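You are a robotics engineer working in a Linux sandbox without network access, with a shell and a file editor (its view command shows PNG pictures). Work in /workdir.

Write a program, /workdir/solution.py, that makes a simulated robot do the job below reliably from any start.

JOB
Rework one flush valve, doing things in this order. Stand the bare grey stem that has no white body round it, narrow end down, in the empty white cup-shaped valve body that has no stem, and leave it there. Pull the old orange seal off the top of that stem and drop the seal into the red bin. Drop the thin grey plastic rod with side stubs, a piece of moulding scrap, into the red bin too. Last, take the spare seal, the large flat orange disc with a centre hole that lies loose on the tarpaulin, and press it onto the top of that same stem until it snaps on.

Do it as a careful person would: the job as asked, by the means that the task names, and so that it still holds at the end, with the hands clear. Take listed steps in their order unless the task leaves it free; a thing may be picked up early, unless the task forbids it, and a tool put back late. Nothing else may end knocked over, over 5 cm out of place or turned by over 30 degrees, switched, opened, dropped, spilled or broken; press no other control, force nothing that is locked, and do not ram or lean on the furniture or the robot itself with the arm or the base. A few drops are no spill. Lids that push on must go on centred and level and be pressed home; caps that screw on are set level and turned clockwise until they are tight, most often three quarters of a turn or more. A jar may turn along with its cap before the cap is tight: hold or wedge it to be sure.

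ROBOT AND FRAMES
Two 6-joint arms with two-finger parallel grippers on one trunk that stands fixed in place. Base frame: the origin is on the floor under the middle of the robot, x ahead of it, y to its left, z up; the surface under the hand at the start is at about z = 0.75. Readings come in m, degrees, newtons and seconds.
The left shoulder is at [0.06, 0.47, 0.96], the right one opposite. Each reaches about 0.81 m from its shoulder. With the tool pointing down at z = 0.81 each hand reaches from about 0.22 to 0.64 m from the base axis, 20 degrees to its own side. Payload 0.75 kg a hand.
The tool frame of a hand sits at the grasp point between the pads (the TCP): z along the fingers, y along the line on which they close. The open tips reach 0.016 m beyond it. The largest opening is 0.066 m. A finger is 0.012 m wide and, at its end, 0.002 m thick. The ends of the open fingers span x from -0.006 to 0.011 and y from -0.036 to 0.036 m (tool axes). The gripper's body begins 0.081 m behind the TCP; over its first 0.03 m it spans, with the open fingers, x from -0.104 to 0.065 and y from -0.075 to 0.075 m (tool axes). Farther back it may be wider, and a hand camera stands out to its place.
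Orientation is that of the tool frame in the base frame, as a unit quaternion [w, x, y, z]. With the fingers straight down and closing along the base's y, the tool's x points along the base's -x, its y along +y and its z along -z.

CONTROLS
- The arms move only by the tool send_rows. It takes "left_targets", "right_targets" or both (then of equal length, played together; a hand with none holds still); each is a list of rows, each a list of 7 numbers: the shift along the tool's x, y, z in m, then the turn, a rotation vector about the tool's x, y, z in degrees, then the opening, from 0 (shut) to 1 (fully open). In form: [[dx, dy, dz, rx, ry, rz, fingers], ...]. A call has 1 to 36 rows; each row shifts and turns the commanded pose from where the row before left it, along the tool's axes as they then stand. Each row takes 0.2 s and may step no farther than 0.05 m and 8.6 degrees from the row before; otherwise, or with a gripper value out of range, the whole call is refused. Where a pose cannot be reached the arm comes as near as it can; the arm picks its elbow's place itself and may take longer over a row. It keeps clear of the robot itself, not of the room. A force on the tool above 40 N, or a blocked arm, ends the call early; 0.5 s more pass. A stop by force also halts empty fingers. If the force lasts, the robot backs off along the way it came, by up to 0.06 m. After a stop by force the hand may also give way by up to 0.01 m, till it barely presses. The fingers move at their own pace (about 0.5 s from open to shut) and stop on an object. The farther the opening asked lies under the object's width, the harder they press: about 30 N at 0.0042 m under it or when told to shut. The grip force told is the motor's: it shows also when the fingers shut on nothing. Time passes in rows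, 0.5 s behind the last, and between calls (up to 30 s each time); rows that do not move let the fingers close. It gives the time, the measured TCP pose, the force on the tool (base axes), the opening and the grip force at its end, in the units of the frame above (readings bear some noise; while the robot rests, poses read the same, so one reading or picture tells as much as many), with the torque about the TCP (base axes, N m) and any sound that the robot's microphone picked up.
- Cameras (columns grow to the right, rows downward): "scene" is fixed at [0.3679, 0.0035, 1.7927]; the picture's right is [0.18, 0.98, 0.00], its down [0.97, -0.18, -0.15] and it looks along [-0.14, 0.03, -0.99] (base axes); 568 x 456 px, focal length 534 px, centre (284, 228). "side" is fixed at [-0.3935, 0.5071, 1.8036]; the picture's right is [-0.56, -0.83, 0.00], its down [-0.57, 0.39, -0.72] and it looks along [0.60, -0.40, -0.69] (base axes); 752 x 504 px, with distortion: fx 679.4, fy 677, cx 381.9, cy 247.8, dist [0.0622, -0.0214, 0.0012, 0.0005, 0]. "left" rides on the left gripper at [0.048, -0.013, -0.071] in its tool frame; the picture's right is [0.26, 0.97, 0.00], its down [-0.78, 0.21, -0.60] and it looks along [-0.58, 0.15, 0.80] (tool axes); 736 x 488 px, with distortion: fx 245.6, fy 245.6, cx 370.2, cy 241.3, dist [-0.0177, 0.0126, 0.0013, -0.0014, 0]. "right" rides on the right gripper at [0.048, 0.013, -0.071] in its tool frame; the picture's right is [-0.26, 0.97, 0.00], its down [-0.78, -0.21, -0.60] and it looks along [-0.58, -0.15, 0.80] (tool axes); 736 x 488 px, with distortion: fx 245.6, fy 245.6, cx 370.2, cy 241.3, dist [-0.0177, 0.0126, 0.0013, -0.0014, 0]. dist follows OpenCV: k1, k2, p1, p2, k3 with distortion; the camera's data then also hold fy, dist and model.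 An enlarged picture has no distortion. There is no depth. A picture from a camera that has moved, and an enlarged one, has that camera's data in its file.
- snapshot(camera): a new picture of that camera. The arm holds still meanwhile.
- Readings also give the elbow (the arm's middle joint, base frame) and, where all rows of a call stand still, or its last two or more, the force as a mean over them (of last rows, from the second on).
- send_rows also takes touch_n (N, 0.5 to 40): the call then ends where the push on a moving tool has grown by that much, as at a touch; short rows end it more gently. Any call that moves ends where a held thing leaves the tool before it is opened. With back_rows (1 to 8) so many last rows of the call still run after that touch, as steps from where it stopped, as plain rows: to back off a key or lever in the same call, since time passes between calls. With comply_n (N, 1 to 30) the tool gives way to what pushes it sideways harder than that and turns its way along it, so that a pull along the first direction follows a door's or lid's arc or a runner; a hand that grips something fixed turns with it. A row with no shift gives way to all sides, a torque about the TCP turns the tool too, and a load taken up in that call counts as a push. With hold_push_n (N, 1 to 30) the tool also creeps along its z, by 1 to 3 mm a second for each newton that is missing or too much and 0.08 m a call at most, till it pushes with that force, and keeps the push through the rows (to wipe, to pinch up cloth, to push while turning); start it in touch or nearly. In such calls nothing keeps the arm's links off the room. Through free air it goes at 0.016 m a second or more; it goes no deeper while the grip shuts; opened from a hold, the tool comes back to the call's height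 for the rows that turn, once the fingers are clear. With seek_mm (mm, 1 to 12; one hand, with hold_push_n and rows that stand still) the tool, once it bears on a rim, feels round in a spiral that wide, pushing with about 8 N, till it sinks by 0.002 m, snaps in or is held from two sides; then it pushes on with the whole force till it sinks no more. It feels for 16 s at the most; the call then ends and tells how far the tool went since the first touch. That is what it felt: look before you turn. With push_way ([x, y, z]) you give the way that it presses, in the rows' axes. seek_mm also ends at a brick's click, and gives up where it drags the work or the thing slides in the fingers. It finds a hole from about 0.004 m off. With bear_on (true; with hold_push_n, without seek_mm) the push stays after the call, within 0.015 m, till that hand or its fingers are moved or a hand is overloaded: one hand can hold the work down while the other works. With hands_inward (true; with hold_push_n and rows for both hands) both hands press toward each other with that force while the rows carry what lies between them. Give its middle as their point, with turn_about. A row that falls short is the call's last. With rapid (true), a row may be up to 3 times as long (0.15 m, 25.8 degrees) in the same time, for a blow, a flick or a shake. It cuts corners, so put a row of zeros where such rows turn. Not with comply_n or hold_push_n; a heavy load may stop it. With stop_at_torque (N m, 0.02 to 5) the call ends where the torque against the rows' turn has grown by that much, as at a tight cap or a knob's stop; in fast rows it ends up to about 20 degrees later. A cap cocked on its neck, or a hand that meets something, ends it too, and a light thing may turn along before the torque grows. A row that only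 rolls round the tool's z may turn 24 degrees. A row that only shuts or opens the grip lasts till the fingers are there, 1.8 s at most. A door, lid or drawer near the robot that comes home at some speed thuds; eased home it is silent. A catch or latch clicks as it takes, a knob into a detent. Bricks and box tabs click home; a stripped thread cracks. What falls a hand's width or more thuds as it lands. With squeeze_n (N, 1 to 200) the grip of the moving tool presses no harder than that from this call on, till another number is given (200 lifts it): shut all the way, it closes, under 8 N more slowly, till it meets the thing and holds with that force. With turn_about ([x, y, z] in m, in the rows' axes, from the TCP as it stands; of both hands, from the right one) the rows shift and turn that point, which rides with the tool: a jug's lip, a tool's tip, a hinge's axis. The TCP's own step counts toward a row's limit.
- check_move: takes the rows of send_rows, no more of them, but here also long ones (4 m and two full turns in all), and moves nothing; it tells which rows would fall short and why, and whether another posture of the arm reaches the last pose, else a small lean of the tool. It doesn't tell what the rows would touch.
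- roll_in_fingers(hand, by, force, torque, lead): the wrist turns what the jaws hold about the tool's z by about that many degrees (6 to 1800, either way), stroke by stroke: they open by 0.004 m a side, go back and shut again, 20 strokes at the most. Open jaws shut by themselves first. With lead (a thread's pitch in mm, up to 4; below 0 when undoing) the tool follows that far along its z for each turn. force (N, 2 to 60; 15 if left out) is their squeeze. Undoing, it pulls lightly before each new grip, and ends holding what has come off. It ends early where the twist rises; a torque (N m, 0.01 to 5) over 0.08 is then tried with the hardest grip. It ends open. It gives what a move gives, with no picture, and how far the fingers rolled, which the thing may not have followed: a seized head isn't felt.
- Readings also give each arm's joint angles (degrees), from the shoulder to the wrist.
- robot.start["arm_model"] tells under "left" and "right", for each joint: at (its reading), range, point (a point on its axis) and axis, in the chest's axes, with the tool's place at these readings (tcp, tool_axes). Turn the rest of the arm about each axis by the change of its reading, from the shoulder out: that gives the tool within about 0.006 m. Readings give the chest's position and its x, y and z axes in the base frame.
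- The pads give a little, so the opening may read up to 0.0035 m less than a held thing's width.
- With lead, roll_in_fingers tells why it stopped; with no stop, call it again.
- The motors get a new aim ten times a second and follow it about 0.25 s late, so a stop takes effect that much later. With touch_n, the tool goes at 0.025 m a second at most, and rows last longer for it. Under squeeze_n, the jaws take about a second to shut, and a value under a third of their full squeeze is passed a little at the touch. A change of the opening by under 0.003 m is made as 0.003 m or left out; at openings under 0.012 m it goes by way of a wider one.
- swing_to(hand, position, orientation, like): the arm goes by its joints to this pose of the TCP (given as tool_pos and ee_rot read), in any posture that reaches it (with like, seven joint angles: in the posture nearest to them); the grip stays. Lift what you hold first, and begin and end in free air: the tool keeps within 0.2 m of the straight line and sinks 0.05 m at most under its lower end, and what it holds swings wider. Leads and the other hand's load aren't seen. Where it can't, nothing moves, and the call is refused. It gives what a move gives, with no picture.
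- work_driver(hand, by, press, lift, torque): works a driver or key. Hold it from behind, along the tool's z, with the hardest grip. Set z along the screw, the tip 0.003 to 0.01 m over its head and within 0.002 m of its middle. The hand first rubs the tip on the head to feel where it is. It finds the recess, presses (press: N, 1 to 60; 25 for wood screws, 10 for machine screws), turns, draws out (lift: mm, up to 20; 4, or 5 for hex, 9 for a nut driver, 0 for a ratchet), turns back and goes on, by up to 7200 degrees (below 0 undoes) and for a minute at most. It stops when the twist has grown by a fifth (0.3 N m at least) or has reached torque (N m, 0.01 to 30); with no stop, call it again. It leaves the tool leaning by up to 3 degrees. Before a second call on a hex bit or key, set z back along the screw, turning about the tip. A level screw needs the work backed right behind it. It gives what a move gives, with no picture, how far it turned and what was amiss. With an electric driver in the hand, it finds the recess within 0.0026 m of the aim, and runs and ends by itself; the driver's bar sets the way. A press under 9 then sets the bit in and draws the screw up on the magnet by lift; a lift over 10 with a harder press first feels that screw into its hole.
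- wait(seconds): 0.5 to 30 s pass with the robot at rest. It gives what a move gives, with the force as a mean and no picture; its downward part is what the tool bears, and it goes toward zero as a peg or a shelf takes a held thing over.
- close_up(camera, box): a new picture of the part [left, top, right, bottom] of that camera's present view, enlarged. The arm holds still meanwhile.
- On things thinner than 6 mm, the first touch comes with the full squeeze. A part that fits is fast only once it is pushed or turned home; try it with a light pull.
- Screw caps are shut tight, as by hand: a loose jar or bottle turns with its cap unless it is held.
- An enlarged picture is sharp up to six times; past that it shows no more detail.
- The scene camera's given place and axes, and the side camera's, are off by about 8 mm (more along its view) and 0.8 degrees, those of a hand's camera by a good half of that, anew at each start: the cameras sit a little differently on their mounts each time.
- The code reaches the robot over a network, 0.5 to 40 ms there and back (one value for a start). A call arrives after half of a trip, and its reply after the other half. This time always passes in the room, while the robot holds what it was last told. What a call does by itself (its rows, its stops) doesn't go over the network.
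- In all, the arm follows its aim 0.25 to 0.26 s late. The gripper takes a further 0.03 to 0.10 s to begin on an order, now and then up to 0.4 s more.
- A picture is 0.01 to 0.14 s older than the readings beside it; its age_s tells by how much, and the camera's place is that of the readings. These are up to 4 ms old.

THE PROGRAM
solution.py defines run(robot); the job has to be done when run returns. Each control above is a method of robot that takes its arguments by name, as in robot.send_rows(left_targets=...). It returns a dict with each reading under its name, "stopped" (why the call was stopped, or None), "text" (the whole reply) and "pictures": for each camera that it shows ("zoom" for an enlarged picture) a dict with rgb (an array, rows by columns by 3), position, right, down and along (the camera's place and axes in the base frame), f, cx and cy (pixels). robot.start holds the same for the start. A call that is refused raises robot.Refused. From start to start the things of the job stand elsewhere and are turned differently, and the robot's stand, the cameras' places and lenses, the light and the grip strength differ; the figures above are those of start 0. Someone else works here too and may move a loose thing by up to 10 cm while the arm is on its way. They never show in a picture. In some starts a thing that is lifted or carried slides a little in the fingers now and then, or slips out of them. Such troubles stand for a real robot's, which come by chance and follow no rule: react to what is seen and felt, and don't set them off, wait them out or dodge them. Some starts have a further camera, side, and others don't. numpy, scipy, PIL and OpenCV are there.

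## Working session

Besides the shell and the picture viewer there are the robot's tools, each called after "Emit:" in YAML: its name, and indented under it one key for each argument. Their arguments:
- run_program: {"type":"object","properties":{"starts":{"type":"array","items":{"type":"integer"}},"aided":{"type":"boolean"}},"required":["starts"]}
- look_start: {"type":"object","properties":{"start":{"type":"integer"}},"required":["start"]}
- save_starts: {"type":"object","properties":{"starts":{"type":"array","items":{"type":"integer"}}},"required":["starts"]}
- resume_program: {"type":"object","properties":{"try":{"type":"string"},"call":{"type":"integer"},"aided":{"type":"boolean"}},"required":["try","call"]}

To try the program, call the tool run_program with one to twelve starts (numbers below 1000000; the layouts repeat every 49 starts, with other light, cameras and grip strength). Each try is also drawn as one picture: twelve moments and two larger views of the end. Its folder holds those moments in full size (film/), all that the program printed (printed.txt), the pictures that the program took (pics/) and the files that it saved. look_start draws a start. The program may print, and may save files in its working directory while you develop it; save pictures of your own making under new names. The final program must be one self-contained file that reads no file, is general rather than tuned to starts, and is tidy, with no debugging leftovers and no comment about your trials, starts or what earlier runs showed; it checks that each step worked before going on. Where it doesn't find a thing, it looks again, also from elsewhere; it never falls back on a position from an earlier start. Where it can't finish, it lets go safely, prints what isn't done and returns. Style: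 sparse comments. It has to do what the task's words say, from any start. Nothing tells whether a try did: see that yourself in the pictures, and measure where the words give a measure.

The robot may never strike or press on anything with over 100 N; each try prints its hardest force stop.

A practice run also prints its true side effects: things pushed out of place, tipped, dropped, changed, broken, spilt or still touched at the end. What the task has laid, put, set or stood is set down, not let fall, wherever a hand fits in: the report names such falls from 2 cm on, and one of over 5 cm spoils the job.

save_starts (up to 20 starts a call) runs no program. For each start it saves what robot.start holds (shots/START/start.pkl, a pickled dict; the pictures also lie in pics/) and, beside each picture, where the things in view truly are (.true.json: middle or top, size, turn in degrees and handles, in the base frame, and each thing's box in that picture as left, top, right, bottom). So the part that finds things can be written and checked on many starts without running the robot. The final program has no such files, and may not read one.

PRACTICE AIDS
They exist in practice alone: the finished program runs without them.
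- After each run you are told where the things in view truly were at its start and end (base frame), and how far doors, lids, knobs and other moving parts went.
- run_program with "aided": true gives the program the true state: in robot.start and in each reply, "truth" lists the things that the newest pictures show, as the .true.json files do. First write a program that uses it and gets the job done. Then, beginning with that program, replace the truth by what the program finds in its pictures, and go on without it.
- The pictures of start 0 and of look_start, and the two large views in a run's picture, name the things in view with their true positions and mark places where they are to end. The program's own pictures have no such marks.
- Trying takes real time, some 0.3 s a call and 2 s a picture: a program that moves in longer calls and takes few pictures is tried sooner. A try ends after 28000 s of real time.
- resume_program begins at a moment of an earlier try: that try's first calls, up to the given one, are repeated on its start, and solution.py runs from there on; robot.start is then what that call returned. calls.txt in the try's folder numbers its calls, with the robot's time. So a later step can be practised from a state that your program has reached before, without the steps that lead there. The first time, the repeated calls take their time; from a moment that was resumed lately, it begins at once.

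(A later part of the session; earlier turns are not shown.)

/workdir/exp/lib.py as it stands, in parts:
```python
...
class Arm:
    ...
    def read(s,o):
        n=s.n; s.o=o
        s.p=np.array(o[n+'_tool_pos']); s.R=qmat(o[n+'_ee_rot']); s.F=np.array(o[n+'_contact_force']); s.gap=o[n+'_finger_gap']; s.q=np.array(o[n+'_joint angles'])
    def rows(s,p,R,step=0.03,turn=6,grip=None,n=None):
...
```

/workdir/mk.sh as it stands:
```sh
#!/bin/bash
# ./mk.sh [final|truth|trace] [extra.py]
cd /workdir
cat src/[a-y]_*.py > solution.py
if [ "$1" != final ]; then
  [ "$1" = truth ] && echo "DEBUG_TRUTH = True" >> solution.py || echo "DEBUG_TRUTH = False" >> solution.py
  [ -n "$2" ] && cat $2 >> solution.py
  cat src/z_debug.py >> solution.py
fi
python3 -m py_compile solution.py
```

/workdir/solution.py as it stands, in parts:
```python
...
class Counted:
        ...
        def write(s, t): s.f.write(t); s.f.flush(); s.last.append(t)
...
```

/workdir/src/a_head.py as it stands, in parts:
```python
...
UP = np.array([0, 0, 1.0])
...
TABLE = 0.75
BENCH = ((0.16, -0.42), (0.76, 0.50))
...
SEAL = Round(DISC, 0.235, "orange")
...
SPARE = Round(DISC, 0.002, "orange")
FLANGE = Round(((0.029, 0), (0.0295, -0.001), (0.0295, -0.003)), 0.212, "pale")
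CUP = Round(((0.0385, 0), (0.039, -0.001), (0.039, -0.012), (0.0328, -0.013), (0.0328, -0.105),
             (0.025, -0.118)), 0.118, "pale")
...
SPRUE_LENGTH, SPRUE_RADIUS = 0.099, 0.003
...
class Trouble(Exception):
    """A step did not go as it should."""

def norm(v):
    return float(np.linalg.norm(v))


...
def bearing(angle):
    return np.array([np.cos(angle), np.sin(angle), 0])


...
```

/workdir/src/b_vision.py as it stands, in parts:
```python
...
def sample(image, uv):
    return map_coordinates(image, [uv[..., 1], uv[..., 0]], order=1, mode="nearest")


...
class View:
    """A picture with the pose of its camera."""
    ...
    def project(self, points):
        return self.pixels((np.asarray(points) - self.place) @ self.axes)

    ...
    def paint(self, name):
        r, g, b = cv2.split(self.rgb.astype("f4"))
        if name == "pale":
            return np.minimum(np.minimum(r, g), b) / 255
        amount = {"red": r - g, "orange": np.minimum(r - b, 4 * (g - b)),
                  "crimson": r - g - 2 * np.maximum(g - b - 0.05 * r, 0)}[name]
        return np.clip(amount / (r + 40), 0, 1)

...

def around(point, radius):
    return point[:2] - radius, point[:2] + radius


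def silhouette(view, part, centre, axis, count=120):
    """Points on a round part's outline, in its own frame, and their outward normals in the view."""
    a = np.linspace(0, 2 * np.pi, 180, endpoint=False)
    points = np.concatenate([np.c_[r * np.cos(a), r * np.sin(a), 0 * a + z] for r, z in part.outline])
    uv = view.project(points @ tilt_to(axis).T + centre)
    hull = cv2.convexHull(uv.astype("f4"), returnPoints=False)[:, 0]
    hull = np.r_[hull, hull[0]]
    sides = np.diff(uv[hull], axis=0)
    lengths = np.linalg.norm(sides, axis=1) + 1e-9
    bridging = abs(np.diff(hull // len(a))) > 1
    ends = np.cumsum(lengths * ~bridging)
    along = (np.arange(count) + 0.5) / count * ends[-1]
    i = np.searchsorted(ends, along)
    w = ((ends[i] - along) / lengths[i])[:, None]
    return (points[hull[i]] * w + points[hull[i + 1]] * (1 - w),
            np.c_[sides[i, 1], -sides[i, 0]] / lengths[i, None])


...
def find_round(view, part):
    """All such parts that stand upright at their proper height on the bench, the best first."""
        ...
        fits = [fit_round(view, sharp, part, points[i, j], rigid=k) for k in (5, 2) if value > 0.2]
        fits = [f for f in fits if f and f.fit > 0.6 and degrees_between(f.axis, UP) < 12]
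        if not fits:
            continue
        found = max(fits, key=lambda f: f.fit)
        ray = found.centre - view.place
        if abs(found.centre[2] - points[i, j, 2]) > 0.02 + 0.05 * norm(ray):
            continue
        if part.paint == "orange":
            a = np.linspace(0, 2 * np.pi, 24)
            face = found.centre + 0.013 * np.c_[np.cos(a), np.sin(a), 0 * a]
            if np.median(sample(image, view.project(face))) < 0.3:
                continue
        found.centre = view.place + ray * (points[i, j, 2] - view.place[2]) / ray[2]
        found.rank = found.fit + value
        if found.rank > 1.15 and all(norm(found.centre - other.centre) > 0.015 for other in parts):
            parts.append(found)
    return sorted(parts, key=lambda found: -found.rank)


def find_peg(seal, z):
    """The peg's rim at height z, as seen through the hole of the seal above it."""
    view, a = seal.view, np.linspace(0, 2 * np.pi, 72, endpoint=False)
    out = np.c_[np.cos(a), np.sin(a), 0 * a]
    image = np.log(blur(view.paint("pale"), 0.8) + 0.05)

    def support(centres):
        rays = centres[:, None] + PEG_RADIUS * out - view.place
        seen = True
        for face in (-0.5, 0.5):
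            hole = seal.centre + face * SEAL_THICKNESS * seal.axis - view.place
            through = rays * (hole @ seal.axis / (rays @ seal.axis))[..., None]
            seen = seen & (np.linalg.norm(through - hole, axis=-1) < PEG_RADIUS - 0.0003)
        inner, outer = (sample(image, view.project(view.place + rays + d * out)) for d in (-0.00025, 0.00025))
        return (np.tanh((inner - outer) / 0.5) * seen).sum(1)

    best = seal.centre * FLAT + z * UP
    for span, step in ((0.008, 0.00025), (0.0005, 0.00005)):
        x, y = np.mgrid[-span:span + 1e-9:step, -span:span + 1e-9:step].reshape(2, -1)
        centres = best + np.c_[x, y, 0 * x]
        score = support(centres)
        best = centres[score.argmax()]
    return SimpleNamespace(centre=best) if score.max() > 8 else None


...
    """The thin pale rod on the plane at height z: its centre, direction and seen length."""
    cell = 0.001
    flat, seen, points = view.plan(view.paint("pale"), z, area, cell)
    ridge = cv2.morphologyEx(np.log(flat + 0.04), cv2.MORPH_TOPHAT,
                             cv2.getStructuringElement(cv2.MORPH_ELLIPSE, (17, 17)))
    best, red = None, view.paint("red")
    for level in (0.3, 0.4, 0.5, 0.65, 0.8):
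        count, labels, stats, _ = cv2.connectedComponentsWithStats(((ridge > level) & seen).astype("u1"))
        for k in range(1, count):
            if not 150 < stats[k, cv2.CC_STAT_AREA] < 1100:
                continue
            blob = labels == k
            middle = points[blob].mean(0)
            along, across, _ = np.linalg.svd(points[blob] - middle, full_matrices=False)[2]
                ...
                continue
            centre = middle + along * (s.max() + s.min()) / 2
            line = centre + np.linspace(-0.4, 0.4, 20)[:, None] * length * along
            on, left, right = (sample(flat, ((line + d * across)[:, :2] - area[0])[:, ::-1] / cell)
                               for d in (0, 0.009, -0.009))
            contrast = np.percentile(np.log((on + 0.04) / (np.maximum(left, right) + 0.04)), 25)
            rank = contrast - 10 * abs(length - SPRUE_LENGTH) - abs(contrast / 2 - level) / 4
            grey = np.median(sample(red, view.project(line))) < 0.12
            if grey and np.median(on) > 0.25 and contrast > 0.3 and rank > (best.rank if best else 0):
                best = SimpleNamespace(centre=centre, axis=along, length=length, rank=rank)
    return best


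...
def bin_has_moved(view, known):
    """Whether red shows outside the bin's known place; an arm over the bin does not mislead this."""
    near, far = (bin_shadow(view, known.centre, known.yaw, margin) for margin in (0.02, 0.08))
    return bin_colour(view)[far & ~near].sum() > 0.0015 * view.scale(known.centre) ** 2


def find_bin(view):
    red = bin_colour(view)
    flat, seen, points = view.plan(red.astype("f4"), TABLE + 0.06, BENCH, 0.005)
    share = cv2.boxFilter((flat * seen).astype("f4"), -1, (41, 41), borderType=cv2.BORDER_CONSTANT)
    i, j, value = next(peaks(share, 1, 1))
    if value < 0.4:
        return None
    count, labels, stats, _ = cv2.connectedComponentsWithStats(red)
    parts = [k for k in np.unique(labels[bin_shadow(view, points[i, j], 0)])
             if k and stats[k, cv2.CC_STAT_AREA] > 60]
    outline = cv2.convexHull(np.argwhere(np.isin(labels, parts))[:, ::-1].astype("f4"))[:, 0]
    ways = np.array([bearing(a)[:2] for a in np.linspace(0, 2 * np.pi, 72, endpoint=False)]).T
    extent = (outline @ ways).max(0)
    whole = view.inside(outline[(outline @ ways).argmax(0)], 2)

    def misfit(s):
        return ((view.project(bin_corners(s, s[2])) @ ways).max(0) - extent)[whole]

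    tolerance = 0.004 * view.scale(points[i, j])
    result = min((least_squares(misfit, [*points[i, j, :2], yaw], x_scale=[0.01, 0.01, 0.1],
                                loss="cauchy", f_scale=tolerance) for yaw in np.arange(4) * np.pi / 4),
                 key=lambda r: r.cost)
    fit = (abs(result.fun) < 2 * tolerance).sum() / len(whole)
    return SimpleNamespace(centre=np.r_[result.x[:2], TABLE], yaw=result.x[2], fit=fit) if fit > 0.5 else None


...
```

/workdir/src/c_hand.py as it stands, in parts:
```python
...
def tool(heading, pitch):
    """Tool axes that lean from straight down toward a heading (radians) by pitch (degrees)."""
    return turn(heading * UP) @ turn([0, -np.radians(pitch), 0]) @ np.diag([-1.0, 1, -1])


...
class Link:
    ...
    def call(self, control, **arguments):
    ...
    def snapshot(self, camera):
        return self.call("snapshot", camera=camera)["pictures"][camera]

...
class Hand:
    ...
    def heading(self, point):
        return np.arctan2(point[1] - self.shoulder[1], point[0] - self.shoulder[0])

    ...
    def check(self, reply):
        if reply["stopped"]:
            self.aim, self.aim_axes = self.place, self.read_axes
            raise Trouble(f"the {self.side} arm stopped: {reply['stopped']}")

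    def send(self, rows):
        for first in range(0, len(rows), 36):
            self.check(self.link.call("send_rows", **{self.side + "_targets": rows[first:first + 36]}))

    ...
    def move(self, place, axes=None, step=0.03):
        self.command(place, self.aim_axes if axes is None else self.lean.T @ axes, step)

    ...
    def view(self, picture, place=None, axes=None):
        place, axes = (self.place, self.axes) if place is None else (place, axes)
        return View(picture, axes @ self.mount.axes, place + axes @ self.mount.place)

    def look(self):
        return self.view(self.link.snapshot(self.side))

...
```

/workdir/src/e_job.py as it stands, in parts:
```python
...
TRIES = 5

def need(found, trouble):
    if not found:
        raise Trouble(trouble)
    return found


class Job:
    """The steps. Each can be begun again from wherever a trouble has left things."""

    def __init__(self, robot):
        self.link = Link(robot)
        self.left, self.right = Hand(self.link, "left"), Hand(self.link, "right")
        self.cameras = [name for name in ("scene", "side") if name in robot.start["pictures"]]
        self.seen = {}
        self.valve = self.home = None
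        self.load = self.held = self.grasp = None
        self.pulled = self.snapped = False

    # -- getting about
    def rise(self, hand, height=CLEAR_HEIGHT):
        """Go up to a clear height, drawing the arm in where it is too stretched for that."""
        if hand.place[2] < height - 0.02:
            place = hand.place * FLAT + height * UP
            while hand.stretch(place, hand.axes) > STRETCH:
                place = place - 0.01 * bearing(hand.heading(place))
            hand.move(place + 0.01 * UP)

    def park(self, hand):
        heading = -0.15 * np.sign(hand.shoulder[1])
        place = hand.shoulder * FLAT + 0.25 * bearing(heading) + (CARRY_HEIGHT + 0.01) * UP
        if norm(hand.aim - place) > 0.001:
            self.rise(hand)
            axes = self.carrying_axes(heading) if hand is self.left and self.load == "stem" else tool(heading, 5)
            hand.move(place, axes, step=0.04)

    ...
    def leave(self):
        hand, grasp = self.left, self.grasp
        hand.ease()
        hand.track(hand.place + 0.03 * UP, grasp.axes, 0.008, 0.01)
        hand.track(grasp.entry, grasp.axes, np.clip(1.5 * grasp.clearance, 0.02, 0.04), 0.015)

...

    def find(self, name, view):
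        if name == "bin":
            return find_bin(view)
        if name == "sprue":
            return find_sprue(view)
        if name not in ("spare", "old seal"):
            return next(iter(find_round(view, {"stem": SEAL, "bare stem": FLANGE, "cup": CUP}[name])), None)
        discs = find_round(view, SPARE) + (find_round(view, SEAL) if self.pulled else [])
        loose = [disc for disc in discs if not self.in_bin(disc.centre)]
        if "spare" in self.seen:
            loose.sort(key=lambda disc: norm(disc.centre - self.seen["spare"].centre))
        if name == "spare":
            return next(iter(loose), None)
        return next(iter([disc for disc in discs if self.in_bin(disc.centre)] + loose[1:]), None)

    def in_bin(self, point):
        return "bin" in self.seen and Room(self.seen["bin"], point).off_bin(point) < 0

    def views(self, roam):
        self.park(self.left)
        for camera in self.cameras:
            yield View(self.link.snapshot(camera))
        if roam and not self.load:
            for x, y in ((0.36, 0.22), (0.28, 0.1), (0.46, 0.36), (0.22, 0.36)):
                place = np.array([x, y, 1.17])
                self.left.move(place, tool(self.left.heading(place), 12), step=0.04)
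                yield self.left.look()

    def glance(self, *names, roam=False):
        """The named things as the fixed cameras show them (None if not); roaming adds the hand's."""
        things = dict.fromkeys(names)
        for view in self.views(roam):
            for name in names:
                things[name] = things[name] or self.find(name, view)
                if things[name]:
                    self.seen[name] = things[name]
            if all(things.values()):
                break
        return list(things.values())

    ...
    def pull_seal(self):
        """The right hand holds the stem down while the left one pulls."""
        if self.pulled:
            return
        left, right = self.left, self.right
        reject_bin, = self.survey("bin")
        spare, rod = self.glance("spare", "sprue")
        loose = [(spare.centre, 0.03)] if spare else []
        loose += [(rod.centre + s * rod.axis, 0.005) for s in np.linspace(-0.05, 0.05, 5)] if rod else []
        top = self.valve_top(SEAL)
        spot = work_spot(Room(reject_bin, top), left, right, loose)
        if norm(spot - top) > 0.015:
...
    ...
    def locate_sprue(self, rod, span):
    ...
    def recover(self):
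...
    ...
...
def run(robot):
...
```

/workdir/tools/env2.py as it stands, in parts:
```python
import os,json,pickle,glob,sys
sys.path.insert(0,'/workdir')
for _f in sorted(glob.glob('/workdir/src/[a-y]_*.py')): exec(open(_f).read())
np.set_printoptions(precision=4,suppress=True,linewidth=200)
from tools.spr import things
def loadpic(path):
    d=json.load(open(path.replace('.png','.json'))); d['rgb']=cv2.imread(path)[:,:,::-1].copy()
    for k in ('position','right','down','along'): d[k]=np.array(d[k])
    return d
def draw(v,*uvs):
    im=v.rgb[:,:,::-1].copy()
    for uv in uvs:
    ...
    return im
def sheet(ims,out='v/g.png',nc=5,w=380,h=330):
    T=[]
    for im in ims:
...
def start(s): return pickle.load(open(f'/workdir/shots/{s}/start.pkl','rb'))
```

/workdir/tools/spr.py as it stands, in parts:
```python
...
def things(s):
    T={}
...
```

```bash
            self.home = top if self.home is None else self.home
            top = self.slide_valve(SEAL, top, spot)
        self.hold_float(top)
        self.grip_top(SEAL, top, tool(left.heading(top), self.pitch_for(top)))
        self.link.heard, seal_start, float_start = "", left.place[2], right.place[2]
        try:
            right.nudge(-0.03 * UP)
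            for _ in range(40):
                if "pop" in self.link.heard or left.place[2] - seal_start > 0.008:
                    break
                left.nudge(0.003 * UP)
                if right.place[2] > float_start + 0.001 and norm(right.force) < 34:
                    right.nudge(-0.006 * UP)
        finally:
            if "pop" in self.link.heard:
                self.pulled, self.load = True, "old seal"
        need(self.pulled, "the old seal does not come off")
        left.track(left.place + 0.03 * UP, left.axes, 0.01, 0.01)
        self.rise(left, CLEAR_HEIGHT + 0.03)
        self.withdraw_right()

    def slide_home(self):
        top = self.valve_top(FLANGE)
        if self.home is not None and norm((top - self.home) * FLAT) > 0.018:
            top = self.slide_valve(FLANGE, top, self.home * FLAT + top[2] * UP)
            need(norm((top - self.home) * FLAT) < 0.03, "the valve is not back in its place")

    # -- the bin

    def drop_in_bin(self):
        hand, reject_bin = self.left, self.seen["bin"]
        towards = unit((hand.shoulder - reject_bin.centre) * FLAT)
        target = reject_bin.centre + 0.035 * towards + (BIN_SIZE[2] + 0.055) * UP
        for pitch in range(25, 60, 5):
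            axes = tool(hand.heading(target), pitch)
            place = target - axes @ self.held.offset * FLAT
            if hand.stretch(place, axes) < STRETCH:
                break
        entry = place * FLAT + (CLEAR_HEIGHT + 0.02) * UP
        while hand.stretch(entry, axes) > STRETCH:
            entry = entry + 0.01 * towards
        self.rise(hand, CLEAR_HEIGHT + 0.02)
        hand.move(entry, axes)
        hand.move(place + 0.008 * UP)
        need(not bin_has_moved(View(self.link.snapshot("scene")), reject_bin), "the bin has moved")
        need(hand.holding, "the fingers are empty")
        self.load = None
        hand.fingers(1)
        hand.move(entry + 0.02 * UP)

    def scrap(self, name, take):
        self.survey("bin")
        if not self.load:
            piece, = self.survey(name)
            if self.in_bin(piece.centre):
                return
            take(name, piece)
        self.drop_in_bin()
        piece, = self.glance(name)
        need(not piece or self.in_bin(piece.centre), f"the {name} has missed the bin")

    def bin_seal(self):
        self.scrap("old seal", self.take_seal)

    def bin_sprue(self):
        self.scrap("sprue", self.take_sprue)

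    # -- flat things

    def room(self, shift=np.zeros(3)):
        stem, = self.glance("bare stem")
        return Room(self.seen["bin"], stem.centre if stem else self.valve - shift, shift)

    def pinch(self, name, place, centre):
        """Set the fingertips on the table, shut them on the thing between them and lift it out."""
        hand = self.left
        hand.bear_down(place, self.grasp.axes, 5)
        hand.ease(0)
        hand.fingers(0)
        self.grasp.place = hand.place
        self.note_held(centre)
        self.load = name if hand.holding else None
        self.leave()
        need(hand.holding, f"the {name} is not in the fingers")

    def locate_sprue(self, rod, span):
        hand = self.left
        view = hand.zoom(rod.centre, 0.06 + span)
        found = need(find_sprue(view, around(rod.centre, 0.06 + span), rod.centre[2], 0.06),
                     "the sprue is not where it was")
        found.axis = found.axis * np.sign(found.axis @ rod.axis)
        if found.length > 0.088:
            found.centre = view.place + (found.centre - view.place) * SPRUE_LENGTH / found.length
        else:
            found.centre = found.centre + found.axis * ((rod.centre - found.centre) @ found.axis)
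        need(norm(found.centre - rod.centre) < span and degrees_between(found.axis, rod.axis) < 10,
             "the sprue has moved")
        return found

    def take_sprue(self, name, first):
        hand = self.left
        stem, = self.glance("bare stem")
        place = first.centre * FLAT + CLEAR_HEIGHT * UP
        while hand.stretch(place, tool(hand.heading(place), 0)) > STRETCH:
            place = place - 0.01 * bearing(hand.heading(place))
        hand.move(place, tool(hand.heading(place), 0))
        rod = self.locate_sprue(first, 0.045)
        shift = rod.centre - first.centre
        room = Room(self.seen["bin"], stem.centre if stem else self.valve - shift, shift)
        self.grasp = grasp = room.choose(hand, rod_grasps(rod, room))
        need(grasp.clearance > 0, "there is no room to take the sprue")
        hand.opening = grasp.gap / FULL_GAP
        self.enter(0.08)
        for height, span in ((0.035, 0.025), (0.018, 0.012)):
            rod = self.locate_sprue(rod, span)
            place = rod.centre + grasp.along - SPRUE_RADIUS * UP + grasp.offset
            hand.track(place + height * UP, grasp.axes, 0.012, 0.002 + 0.003 * UP)
        self.pinch(name, place, rod.centre)

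    def take_seal(self, name, disc):
        """Take a loose seal from the table, or from the stem's top if it has fallen there."""
        hand, centre = self.left, disc.centre
        if centre[2] > TABLE + CUP.height:
            self.grip_top(SEAL, centre, tool(hand.heading(centre), self.pitch_for(centre)))
            self.load = name
            self.leave()
            return
        stem, = self.glance("bare stem")
        room = Room(self.seen["bin"], stem.centre if stem else self.valve)
        self.grasp = grasp = room.choose(hand, disc_grasps(hand, centre))
        need(grasp.clearance > 0, f"there is no room to take the {name}")
        hand.opening = 1
        self.enter(0.12)
        for height, span, slack in ((0.06, 0.045, 0.003), (0.03, 0.015, 0.002), (0.016, 0.01, 0.001)):
            centre = need(hand.locate(SPARE, centre, span), f"the {name} is not where it was").centre
            place = centre - SPARE.height * UP + grasp.offset
            hand.track(place + height * UP, grasp.axes, 0.012, slack + 0.003 * UP)
        self.pinch(name, place, centre)

    # -- the spare seal

    def approach_peg(self, flange):
        """Look at the bare stem past the held seal, first from the side and then from close by."""
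        hand = self.left
        heading = hand.heading(flange)
        ahead, aside, axes = bearing(heading), bearing(heading + np.pi / 2), tool(heading, 0)
        self.rise(hand, CLEAR_HEIGHT + 0.02)
        self.held_seal()
        hand.move(*self.level_pose(flange + 0.095 * UP + 0.07 * aside, axes))
        flange = need(hand.locate(FLANGE, flange, 0.04, 0.5), "the stem is not where it was").centre
        self.held_seal()
        for shift, tilt in ((0.05 * UP + 0.025 * ahead + 0.06 * aside, "level"), (0.042 * UP + 0.04 * ahead, "known")):
            hand.track(*self.level_pose(flange + shift, axes), 0.02, 0.003)
            flange = need(hand.locate(FLANGE, flange, 0.012, 0.5, tilt=tilt), "the stem has moved").centre
        self.valve = flange - (FLANGE.height - CUP.height) * UP
        return flange + PEG_OVER_FLANGE * UP

    def press_on(self, peg):
        """Land the seal's hole on the peg, looking through the hole, and press only once it is centred."""
        hand = self.left
        axes = tool(hand.heading(peg), 0)
        for attempt in range(12):
            for gap in (0.006, 0.003)[attempt > 0:]:
                hand.track(*self.level_pose(peg + (RESTING_OVER_PEG + gap) * UP, axes), 0.012, 0.0006 + 0.0006 * UP)
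                seal = self.held_seal(0.003)
                peg = need(find_peg(seal, peg[2]), "the peg is not seen under the seal").centre
            place, axes = self.level_pose(peg + RESTING_OVER_PEG * UP, axes)
            free = hand.bear_down(place, axes, 3, until="snap")
            seal = self.held_seal(0.003)
            if attempt == 0 or seal.centre[2] - RESTING_OVER_PEG > peg[2]:
                peg[2] = seal.centre[2] - RESTING_OVER_PEG
            under = find_peg(seal, peg[2])
            if not under or norm((under.centre - seal.centre) * FLAT) < 0.0009:
                hand.push(free + 27, "snap")
            hand.ease()
            if "snap" in self.link.heard:
                return
        raise Trouble("the spare seal does not snap on")

    def fit_spare(self):
        if not self.snapped:
            if not self.load:
                self.take_seal("spare", *self.survey("spare"))
            stem, = self.glance("bare stem")
            flange = self.valve + (FLANGE.height - CUP.height) * UP
            peg = self.approach_peg(stem.centre if stem and norm(stem.centre - flange) > 0.035 else flange)
            self.link.heard = ""
            try:
                self.press_on(peg)
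            finally:
                if "snap" in self.link.heard:
                    self.snapped, self.load = True, None
            self.let_go_top(SEAL)
        self.valve_top(SEAL)

    # -- beginning, troubles and the end

    def prepare(self):
        for hand in (self.right, self.left):
            hand.calibrate()
            self.park(hand)
            if hand.mount.fit < 0.8:
                hand.calibrate()

    def recover(self):
        """Get both hands clear; what the left one carries stays in it."""
        hand = self.left
        if not hand.holding or (self.load != "sprue" and hand.gap < 0.045):
            self.load = None
        hand.ease()
        if hand.holding and not self.load and hand.place[2] > TABLE + CUP.height:
            self.let_go_top(FLANGE if self.pulled and not self.snapped else SEAL)
        if self.load == "stem":
            hand.track(hand.place * FLAT + CARRY_HEIGHT * UP, hand.axes, 0.015, 0.02)
        elif hand.place[2] < TABLE + SEAL.height:
            if not self.load and hand.holding:
                hand.fingers(1)
            if hand.place[2] < TABLE + FLANGE.height - 0.02 and norm((hand.place - self.grasp.place) * FLAT) < 0.17:
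                self.leave()
            else:
                hand.track(hand.place + 0.05 * UP, hand.axes, 0.01, 0.01)
        self.rise(hand)
        if not self.load:
            hand.fingers(1)
        self.withdraw_right()

    def finish(self):
        """Put back whatever is still in the hand and park."""
        hand = self.left
        if self.load:
            self.enter(0.03)
            hand.bear_down(self.grasp.place, self.grasp.axes, 4)
            if self.grasp.place[2] > TABLE + CUP.height:
                self.let_go_top(SEAL)
            else:
                hand.ease(0)
                self.load = None
                hand.fingers(self.grasp.gap / FULL_GAP)
                self.leave()
        self.park(hand)

    def attempt(self, step, troubled=False):
        for _ in range(TRIES):
            try:
                if troubled:
                    self.recover()
                step()
                return True
            except Trouble as trouble:
                print(f"Trouble: {trouble}.")
                troubled = True
        return False


def run(robot):
    job = Job(robot)
    steps = [("getting ready", job.prepare),
             ("standing the stem in its body", job.stand_stem),
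             ("pulling the old seal off", job.pull_seal),
             ("dropping the old seal into the bin", job.bin_seal),
             ("sliding the valve back to its place", job.slide_home),
             ("dropping the sprue into the bin", job.bin_sprue),
             ("pressing the spare seal on", job.fit_spare)]
    while steps and job.attempt(steps[0][1]):
        steps.pop(0)
    left_over = [name for name, _ in steps]
    if not job.attempt(job.finish, troubled=bool(steps)):
        left_over.append("taking the hands away")
    print("Not done: " + "; ".join(left_over) + "." if left_over else "Done.")
E
python3 - <<'E'
p='/workdir/src/e_job.py'; s=open(p).read()
a=s.index("    def room(self, shift"); b=s.index("    def pinch(")
s=s[:a]+s[b:]
s=s.replace("        self.held.part = part\n","")
open(p,'w').write(s)
p='/workdir/src/z_debug.py'; s=open(p).read()
s=s.replace('''def _t(h): return f"{h.reply['time']:6.1f} {h.side[0].upper()}"''','''def _t(h): return f"{h.link.readings['time']:6.1f} {h.side[0].upper()}"''')
a=s.index("_read = Hand.read"); b=s.index("def wrap(")
s=s[:a]+'''_call = Link.call
def call(s, control, **k):
    o = _call(s, control, **k)
    for t in o.get("truth") or []: TR[t["name"]] = t
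    for l in o["text"].split("\\n"):
        if l.startswith("heard") or (o.get("stopped") and not l.startswith(("left", "right", "chest", "time"))): print(f"{s.readings['time']:6.1f}   TEXT call {s.robot.n}", l[:300])
    return o
Link.call = call
'''+s[b:]
s=s.replace("_mm(r - seal.centre))","_mm(r.centre - seal.centre))")
s=s.replace('''s.reply[s.side + "_joint angles"]''','''s.link.readings[s.side + "_joint angles"]''')
s=s.replace('''wrap(Job, "survey", lambda s, r, *a, **k: print(_t(s.left), "survey", *[f"{n}{s.seen[n].centre}" for n in s.seen]))''','''wrap(Job, "glance", lambda s, r, *a, **k: print(_t(s.left), "glance", *[f"{n}{t and t.centre}" for n, t in zip(a, r)]))
wrap(Job, "let_go_top", lambda s, r, *a: print(_t(s.left), "let go"))
wrap(Job, "recover", lambda s, r: print(_t(s.left), "recovered at call", s.link.robot.n, "load", s.load))''')
s=s.replace('"check_seated", "leave"','"seated", "leave", "recover"').replace("truth(s.robot))","truth(s.link.robot))")
a=s.index("def _state(job):"); b=s.index("_run = run")
s=s[:a]+'''def _state(job):
    def hand(h):
        d = {k: v for k, v in vars(h).items() if k != "link"}
        d["picture"] = dict(d["picture"], rgb=np.zeros(d["picture"]["rgb"].shape, "u1"))
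        return d
    d = {k: hand(v) if isinstance(v, Hand) else v for k, v in vars(job).items() if k != "link"}
    d["readings"] = {k: v for k, v in job.link.readings.items() if k != "pictures"}
    return d
STEPS = ["prepare", "stand_stem", "pull_seal", "bin_seal", "slide_home", "bin_sprue", "fit_spare"]
def _save(job, name, file):
    open(f"state_{file}.txt", "w").write(f"RESUME = ({name!r}, {job.link.robot.n}, {base64.b64encode(zlib.compress(pickle.dumps(_state(job))))!r})\\n")
DONE = []
def checkpoint(name):
    def after(job, r, *a, **k):
        CAMS[:] = job.cameras; DONE[:] = [name]
        print(f"== {name} done at call {job.link.robot.n}, {job.link.readings['time']:.0f} s")
        _save(job, name, name)
    wrap(Job, name, after)
for _n in STEPS: checkpoint(_n)
wrap(Job, "recover", lambda job, r: _save(job, DONE[0], f"call{job.link.robot.n}"))
if "RESUME" in globals():
    DONE[:] = [RESUME[0]]
    def _init(job, robot):
        d = pickle.loads(zlib.decompress(base64.b64decode(RESUME[2])))
        job.link = Link(robot); job.link.readings = d.pop("readings")
        for k in ("left", "right"):
            h = Hand.__new__(Hand); vars(h).update(d[k], link=job.link); d[k] = h
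        vars(job).update(d); CAMS[:] = job.cameras
    Job.__init__ = _init
    for _n in STEPS[:STEPS.index(RESUME[0]) + 1]: setattr(Job, _n, lambda s: None)
'''+s[b:]
open(p,'w').write(s)
E
./mk.sh trace && python3 -m pyflakes solution.py 2>&1 | head; cat > /tmp/c.py <<'E'
exec(open('tools/env2.py').read())
from multiprocessing import Pool
def one(s):
    d=start(s); T=things(s); out=[]
    for cam in ('scene','side'):
        v=View(d['pictures'][cam]); b=find_bin(v)
        mv=[b and bin_has_moved(v,SimpleNamespace(centre=b.centre+dd,yaw=b.yaw)) for dd in (np.zeros(3),.035*bearing(0),.035*bearing(1.57),.035*bearing(3.14),.035*bearing(-1.57))]
        S=find_round(v,SPARE); Z=find_round(v,SEAL)
        tf=[t for t in json.load(open(f'shots/{s}/pics/000_{cam}.true.json'))['things'] if t['name']=='plastic sprue']
        r=find_sprue(v); fp=None
        if r:
            m=np.zeros(v.rgb.shape[:2],'u1'); e=v.project([r.centre-.055*r.axis,r.centre+.055*r.axis]).astype(int); cv2.line(m,tuple(e[0]),tuple(e[1]),1,11)
            v.rgb=cv2.inpaint(v.rgb,m,3,cv2.INPAINT_TELEA); fp=find_sprue(v)
        if mv!=[False,True,True,True,True] or len(S)>1 or len(Z)>1 or fp: out.append((s,cam,mv,len(S),len(Z),fp and (fp.centre,fp.rank)))
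    return out
for r in sum(Pool(2).map(one,range(60)),[]): print(r)
E
timeout 500 python3 /tmp/c.py
```

```text
python3.13: No module named pyflakes
(0, 'scene', [None, None, None, None, None], 1, 1, None)
(0, 'side', [np.False_, np.True_, np.False_, np.True_, np.True_], 1, 1, None)
(1, 'scene', [np.False_, np.True_, np.False_, np.False_, np.True_], 1, 1, None)
(2, 'scene', [np.False_, np.True_, np.False_, np.True_, np.True_], 1, 1, None)
(2, 'side', [np.False_, np.True_, np.False_, np.True_, np.True_], 0, 1, None)
(3, 'scene', [np.False_, np.True_, np.False_, np.True_, np.True_], 1, 1, None)
(3, 'side', [np.False_, np.True_, np.False_, np.True_, np.True_], 1, 1, None)
(4, 'scene', [np.False_, np.True_, np.False_, np.True_, np.True_], 1, 1, None)
(4, 'side', [np.False_, np.True_, np.False_, np.True_, np.True_], 1, 1, None)
(5, 'scene', [np.False_, np.True_, np.False_, np.True_, np.True_], 1, 1, None)
(5, 'side', [np.False_, np.True_, np.False_, np.True_, np.True_], 1, 1, None)
(6, 'scene', [np.False_, np.True_, np.False_, np.False_, np.True_], 1, 1, None)
(7, 'scene', [np.False_, np.True_, np.False_, np.True_, np.True_], 1, 1, None)
(7, 'side', [np.False_, np.True_, np.True_, np.True_, np.True_], 1, 1, (array([ 0.2895, -0.2859,  0.753 ]), np.float64(0.5695181370336064)))
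(8, 'side', [np.False_, np.True_, np.False_, np.True_, np.True_], 1, 1, None)
(9, 'scene', [np.False_, np.True_, np.True_, np.False_, np.True_], 1, 1, None)
(9, 'side', [np.False_, np.True_, np.False_, np.True_, np.False_], 1, 1, None)
(10, 'scene', [np.False_, np.True_, np.False_, np.True_, np.True_], 1, 1, None)
(10, 'side', [np.False_, np.True_, np.False_, np.True_, np.True_], 0, 1, None)
(11, 'scene', [np.False_, np.True_, np.False_, np.False_, np.True_], 1, 1, None)
(11, 'side', [np.False_, np.False_, np.False_, np.True_, np.True_], 1, 1, None)
(12, 'side', [np.False_, np.True_, np.False_, np.True_, np.True_], 1, 1, None)
(14, 'scene', [np.False_, np.True_, np.False_, np.True_, np.True_], 1, 1, None)
(14, 'side', [np.False_, np.False_, np.False_, np.False_, np.True_], 0, 1, None)
(15, 'scene', [np.False_, np.True_, np.False_, np.True_, np.True_], 1, 1, None)
(16, 'scene', [np.False_, np.True_, np.False_, np.True_, np.True_], 1, 1, None)
(17, 'scene', [np.False_, np.True_, np.False_, np.True_, np.True_], 1, 1, None)
(18, 'scene', [np.False_, np.True_, np.False_, np.True_, np.True_], 1, 1, None)
(18, 'side', [np.False_, np.True_, np.False_, np.True_, np.True_], 1, 1, None)
(19, 'scene', [np.False_, np.False_, np.True_, np.True_, np.True_], 1, 1, None)
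(20, 'scene', [np.False_, np.True_, np.False_, np.True_, np.False_], 1, 1, None)
(20, 'side', [np.False_, np.True_, np.True_, np.True_, np.True_], 1, 1, (array([ 0.2512, -0.3322,  0.753 ]), np.float64(0.4133542536936031)))
(22, 'side', [np.False_, np.True_, np.False_, np.True_, np.True_], 1, 1, None)
(23, 'scene', [np.False_, np.True_, np.False_, np.True_, np.True_], 1, 1, None)
(23, 'side', [np.False_, np.True_, np.False_, np.True_, np.True_], 1, 1, None)
(24, 'side', [np.False_, np.True_, np.False_, np.True_, np.True_], 1, 1, None)
(25, 'scene', [np.False_, np.True_, np.False_, np.True_, np.False_], 1, 1, None)
(25, 'side', [np.False_, np.True_, np.False_, np.True_, np.False_], 1, 1, None)
(26, 'scene', [np.False_, np.True_, np.False_, np.True_, np.True_], 1, 1, None)
(26, 'side', [np.False_, np.True_, np.False_, np.True_, np.True_], 1, 1, None)
(27, 'side', [np.False_, np.True_, np.False_, np.True_, np.True_], 1, 1, None)
(28, 'scene', [None, None, None, None, None], 1, 1, None)
(28, 'side', [np.False_, np.True_, np.False_, np.True_, np.True_], 1, 1, None)
(29, 'scene', [np.False_, np.True_, np.False_, np.True_, np.True_], 1, 1, None)
(29, 'side', [np.False_, np.True_, np.False_, np.True_, np.True_], 1, 1, None)
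(30, 'scene', [np.False_, np.True_, np.True_, np.True_, np.False_], 1, 1, None)
(31, 'scene', [np.False_, np.True_, np.True_, np.True_, np.False_], 1, 1, None)
(31, 'side', [np.False_, np.True_, np.False_, np.True_, np.True_], 1, 1, None)
(32, 'side', [np.False_, np.True_, np.False_, np.True_, np.True_], 1, 1, None)
(33, 'scene', [np.False_, np.True_, np.False_, np.True_, np.False_], 1, 1, None)
(34, 'scene', [None, None, None, None, None], 1, 1, None)
(34, 'side', [np.False_, np.False_, np.False_, np.False_, np.True_], 0, 1, None)
(35, 'scene', [np.False_, np.True_, np.False_, np.True_, np.True_], 1, 1, None)
(35, 'side', [np.False_, np.True_, np.False_, np.False_, np.True_], 1, 1, None)
(36, 'scene', [np.False_, np.True_, np.False_, np.True_, np.False_], 1, 1, (array([0.2251, 0.3945, 0.753 ]), np.float64(0.24732436885912912)))
(36, 'side', [np.False_, np.False_, np.False_, np.False_, np.True_], 0, 1, (array([0.666, 0.493, 0.753]), np.float64(0.31485805231441555)))
(37, 'scene', [np.False_, np.True_, np.False_, np.True_, np.True_], 1, 1, None)
(38, 'scene', [np.False_, np.True_, np.False_, np.True_, np.False_], 1, 1, None)
(38, 'side', [np.False_, np.True_, np.False_, np.True_, np.True_], 1, 1, None)
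(41, 'scene', [np.False_, np.True_, np.False_, np.True_, np.True_], 1, 1, None)
(41, 'side', [np.False_, np.True_, np.False_, np.True_, np.True_], 1, 1, None)
(42, 'scene', [np.False_, np.True_, np.False_, np.False_, np.True_], 1, 1, None)
(42, 'side', [np.False_, np.True_, np.False_, np.True_, np.True_], 1, 1, None)
(43, 'scene', [np.False_, np.True_, np.False_, np.True_, np.True_], 1, 1, None)
(43, 'side', [np.False_, np.True_, np.False_, np.True_, np.True_], 1, 1, None)
(44, 'scene', [np.False_, np.True_, np.False_, np.True_, np.True_], 1, 1, None)
(44, 'side', [np.False_, np.True_, np.False_, np.True_, np.True_], 1, 1, None)
(45, 'scene', [np.False_, np.True_, np.False_, np.True_, np.True_], 1, 1, None)
(46, 'scene', [None, None, None, None, None], 1, 1, None)
(46, 'side', [np.False_, np.True_, np.False_, np.True_, np.True_], 1, 1, None)
(47, 'scene', [np.False_, np.True_, np.False_, np.True_, np.True_], 1, 1, None)
(48, 'side', [np.False_, np.True_, np.False_, np.True_, np.True_], 1, 1, None)
(49, 'side', [None, None, None, None, None], 1, 1, None)
(50, 'scene', [None, None, None, None, None], 1, 1, None)
(50, 'side', [np.False_, np.True_, np.False_, np.True_, np.True_], 1, 1, None)
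(51, 'scene', [np.False_, np.True_, np.False_, np.False_, np.True_], 1, 1, None)
(51, 'side', [np.False_, np.True_, np.False_, np.True_, np.True_], 1, 1, None)
(52, 'scene', [np.False_, np.True_, np.False_, np.True_, np.True_], 1, 1, None)
(55, 'scene', [np.False_, np.True_, np.False_, np.True_, np.False_], 1, 1, None)
(55, 'side', [np.False_, np.True_, np.False_, np.True_, np.True_], 1, 1, None)
(56, 'scene', [None, None, None, None, None], 1, 1, None)
(56, 'side', [np.False_, np.True_, np.False_, np.False_, np.True_], 0, 1, None)
(57, 'scene', [np.False_, np.True_, np.False_, np.True_, np.True_], 1, 1, None)
(58, 'side', [np.False_, np.True_, np.False_, np.True_, np.True_], 1, 1, None)
(59, 'scene', [np.False_, np.True_, np.False_, np.True_, np.True_], 1, 1, None)
(59, 'side', [np.False_, np.True_, np.False_, np.True_, np.True_], 1, 1, None)
```

```bash
cd /workdir && cat > /tmp/c.py <<'E'
exec(open('tools/env2.py').read())
from multiprocessing import Pool
def one(s):
    d=start(s); T=things(s); out=[]
    P=T.get('plastic sprue')
    for cam in ('scene','side'):
        v=View(d['pictures'][cam]); r=find_sprue(v)
        out.append((s,cam,r and round(r.rank,2), r and P and norm(r.centre-P['centre'])<.04))
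    return out
R=sum(Pool(2).map(one,range(60)),[])
for cam in ('scene','side'):
    print(cam,'good',sorted(float(r[2]) for r in R if r[1]==cam and r[3])[:14],len([r for r in R if r[1]==cam and r[3]]),'other',[(r[0],float(r[2])) for r in R if r[1]==cam and r[2] and not r[3]])
E
timeout 500 python3 /tmp/c.py
```

```text
scene good [0.65, 0.67, 0.71, 0.72, 0.72, 0.73, 0.73, 0.73, 0.74, 0.74, 0.74, 0.76, 0.76, 0.77] 56 other []
side good [0.42, 0.6, 0.6, 0.62, 0.63, 0.64, 0.65, 0.66, 0.67, 0.68, 0.68, 0.68, 0.7, 0.7] 46 other []
```

```bash
cd /workdir && python3 - <<'E'
p='src/b_vision.py'; s=open(p).read()
s=s.replace('''def around(point, radius):
    return point[:2] - radius, point[:2] + radius
''','''def around(point, radius):
    return point[:2] - radius, point[:2] + radius


def circle(radius, count):
    a = np.linspace(0, 2 * np.pi, count, endpoint=False)
    return radius * np.c_[np.cos(a), np.sin(a), 0 * a]


def red_round(view, centre, radius):
    """The share of a level circle that shows red, as it does round a thing in the bin."""
    return np.mean(sample(view.paint("red"), view.project(centre + circle(radius, 36))) > 0.25)
''')
s=s.replace('''    a = np.linspace(0, 2 * np.pi, 180, endpoint=False)
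    points = np.concatenate([np.c_[r * np.cos(a), r * np.sin(a), 0 * a + z] for r, z in part.outline])
''','''    points = np.concatenate([circle(radius, 180) + z * UP for radius, z in part.outline])
''').replace("hull // len(a)","hull // 180")
s=s.replace('''        if part.paint == "orange":
            a = np.linspace(0, 2 * np.pi, 24)
            face = found.centre + 0.013 * np.c_[np.cos(a), np.sin(a), 0 * a]
            if np.median(sample(image, view.project(face))) < 0.3:
                continue
''','''        if part.paint == "orange" and np.median(sample(image, view.project(found.centre + circle(0.013, 24)))) < 0.3:
            continue
''')
s=s.replace('''    view, a = seal.view, np.linspace(0, 2 * np.pi, 72, endpoint=False)
    out = np.c_[np.cos(a), np.sin(a), 0 * a]
''','''    view, out = seal.view, circle(1, 72)
''')
s=s.replace('''def find_sprue(view, area=BENCH, z=TABLE + SPRUE_RADIUS, shortest=0.085):
    """The thin pale rod on the plane at height z: its centre, direction and seen length."""''','''def find_rods(view, area=BENCH, z=TABLE + SPRUE_RADIUS, shortest=0.085):
    """Thin pale rods on the plane at height z, the best first: centre, direction and seen length."""''')
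s=s.replace('    best, red = None, view.paint("red")','    rods, red = [], view.paint("red")')
s=s.replace('''            if grey and np.median(on) > 0.25 and contrast > 0.3 and rank > (best.rank if best else 0):
                best = SimpleNamespace(centre=centre, axis=along, length=length, rank=rank)
    return best
''','''            if grey and np.median(on) > 0.25 and contrast > 0.3 and rank > 0:
                rods.append(SimpleNamespace(centre=centre, axis=along, length=length, rank=rank))
    return sorted(rods, key=lambda rod: -rod.rank)
''')
s=s.replace("> 0.0015 * view.scale","> 0.001 * view.scale")
s=s.replace("    ways = np.array([bearing(a)[:2] for a in np.linspace(0, 2 * np.pi, 72, endpoint=False)]).T\n","    ways = circle(1, 72)[:, :2].T\n")
open(p,'w').write(s)

p='src/a_head.py'; s=open(p).read()
s=s.replace('''def norm(v):''','''def need(found, trouble):
    if not found:
        raise Trouble(trouble)
    return found


def first(things):
    return next(iter(things), None)


def norm(v):''')
open(p,'w').write(s)

p='src/c_hand.py'; s=open(p).read()
s=s.replace('''        for first in range(0, len(rows), 36):
            self.check(self.link.call("send_rows", **{self.side + "_targets": rows[first:first + 36]}))''','''        for k in range(0, len(rows), 36):
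            self.check(self.link.call("send_rows", **{self.side + "_targets": rows[k:k + 36]}))''')
open(p,'w').write(s)

p='src/e_job.py'; s=open(p).read()
a=s.index("def need("); b=s.index("class Job:")
s=s[:a]+s[b:]
a=s.index("    def find(self, name, view):"); b=s.index("    def glance(")
s=s[:a]+'''    def find(self, name, view):
        if name == "bin":
            return find_bin(view)
        if name in ("stem", "bare stem", "cup"):
            return first(find_round(view, {"stem": SEAL, "bare stem": FLANGE, "cup": CUP}[name]))
        if name == "sprue":
            things, radius = [rod for rod in find_rods(view) if rod.rank > 0.4], 0.012
        else:
            things, radius = find_round(view, SPARE), 0.035
            things += find_round(view, SEAL) if "old seal" in self.taken else []
        for thing in things:
            thing.red = red_round(view, thing.centre, radius) * (thing.centre[2] < TABLE + 0.02)
            thing.binned = thing.red > 0.7
        binned = [thing for thing in things if thing.binned and name in self.taken - {"spare"}]
        loose = [thing for thing in things if thing.red < (0.25 if name == "sprue" else 0.7)]
        if name != "sprue" and "spare" in self.seen:
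            loose.sort(key=lambda disc: norm(disc.centre - self.seen["spare"].centre))
        return first(binned + (loose[1:] if name == "old seal" else loose))

    def views(self, roam):
        """Views of the bench; after repeated troubles the later viewpoints come first."""
        hand, points = self.left, list(self.cameras)
        if roam and not self.load:
            points += [np.array([x, y, 1.17]) for x, y in ((0.36, 0.22), (0.28, 0.1), (0.46, 0.36), (0.22, 0.36))]
        skip = max(0, self.troubles - 1) % len(points) if roam else 0
        for point in points[skip:] + points[:skip]:
            if isinstance(point, str):
                self.park(hand)
                yield View(self.link.snapshot(point))
            else:
                self.rise(hand)
                hand.move(point, tool(hand.heading(point), 12), step=0.04)
                yield hand.look()

'''+s[b:]
s=s.replace('''        self.seen = {}
''','''        self.seen, self.taken, self.troubles = {}, set(), 0
''')
s=s.replace("        self.pulled = self.snapped = False\n","        self.snapped = False\n")
s=s.replace("        if self.pulled:\n            return\n",'        if "old seal" in self.taken:\n            return\n')
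s=s.replace('''                self.pulled, self.load = True, "old seal"
        need(self.pulled,''','''                self.load = "old seal"
                self.taken.add(self.load)
        need(self.load,''')
s=s.replace("FLANGE if self.pulled and not self.snapped else SEAL",'FLANGE if "old seal" in self.taken and not self.snapped else SEAL')
s=s.replace('''        self.load = name if hand.holding else None
        self.leave()''','''        if hand.holding:
            self.load = name
            self.taken.add(name)
        self.leave()''')
s=s.replace("if self.in_bin(piece.centre):","if piece.binned:")
s=s.replace('''        piece, = self.glance(name)
        need(not piece or self.in_bin(piece.centre),''','''        piece = self.find(name, first(self.views(roam=False)))
        need(not piece or piece.binned,''')
s=s.replace("need(find_sprue(view, around(rod.centre, 0.06 + span), rod.centre[2], 0.06),","need(first(find_rods(view, around(rod.centre, 0.06 + span), rod.centre[2], 0.06)),")
s=s.replace("name, first):","name, guess):").replace("first.centre","guess.centre").replace("locate_sprue(first,","locate_sprue(guess,")
a=s.index("    def attempt("); b=s.index("def run(")
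s=s[:a]+'''    def attempt(self, step, troubled=False):
        for self.troubles in range(TRIES):
            try:
                if troubled or self.troubles:
                    self.recover()
                step()
                return True
            except Trouble as trouble:
                print(f"Trouble: {trouble}.")
        return False


'''+s[b:]
open(p,'w').write(s)
E
sed -i 's/find_sprue(\([a-z]*\))/first(find_rods(\1))/' tools/t_spr.py; ./mk.sh trace; cat > tools/names.py <<'E'
import ast,builtins,sys
src=open('/workdir/solution.py').read(); t=ast.parse(src)
d=set(dir(builtins))
for n in ast.walk(t):
    if isinstance(n,(ast.FunctionDef,ast.ClassDef)): d.add(n.name)
    elif isinstance(n,ast.Name) and isinstance(n.ctx,ast.Store): d.add(n.id)
    elif isinstance(n,ast.arg): d.add(n.arg)
    elif isinstance(n,ast.alias): d.add((n.asname or n.name).split('.')[0])
    elif isinstance(n,ast.ExceptHandler) and n.name: d.add(n.name)
used={n.id for n in ast.walk(t) if isinstance(n,ast.Name) and isinstance(n.ctx,ast.Load)}
attrs={n.attr for n in ast.walk(t) if isinstance(n,ast.Attribute)}
print('undefined',used-d)
defs={n.name for n in ast.walk(t) if isinstance(n,ast.FunctionDef)}|{x.id for n in t.body if isinstance(n,ast.Assign) for x in ast.walk(n) if isinstance(x,ast.Name) and isinstance(x.ctx,ast.Store)}
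print('unused',defs-used-attrs)
selfa={n.attr for n in ast.walk(t) if isinstance(n,ast.Attribute) and isinstance(n.value,ast.Name) and n.value.id in('self','hand','left','right','job')}
stored={n.attr for n in ast.walk(t) if isinstance(n,ast.Attribute) and isinstance(n.ctx,ast.Store)}
print('attrs?',selfa-stored-defs)
E
python3 tools/names.py
```

```text
undefined {'RESUME'}
unused {'__getattr__'}
attrs? set()
```

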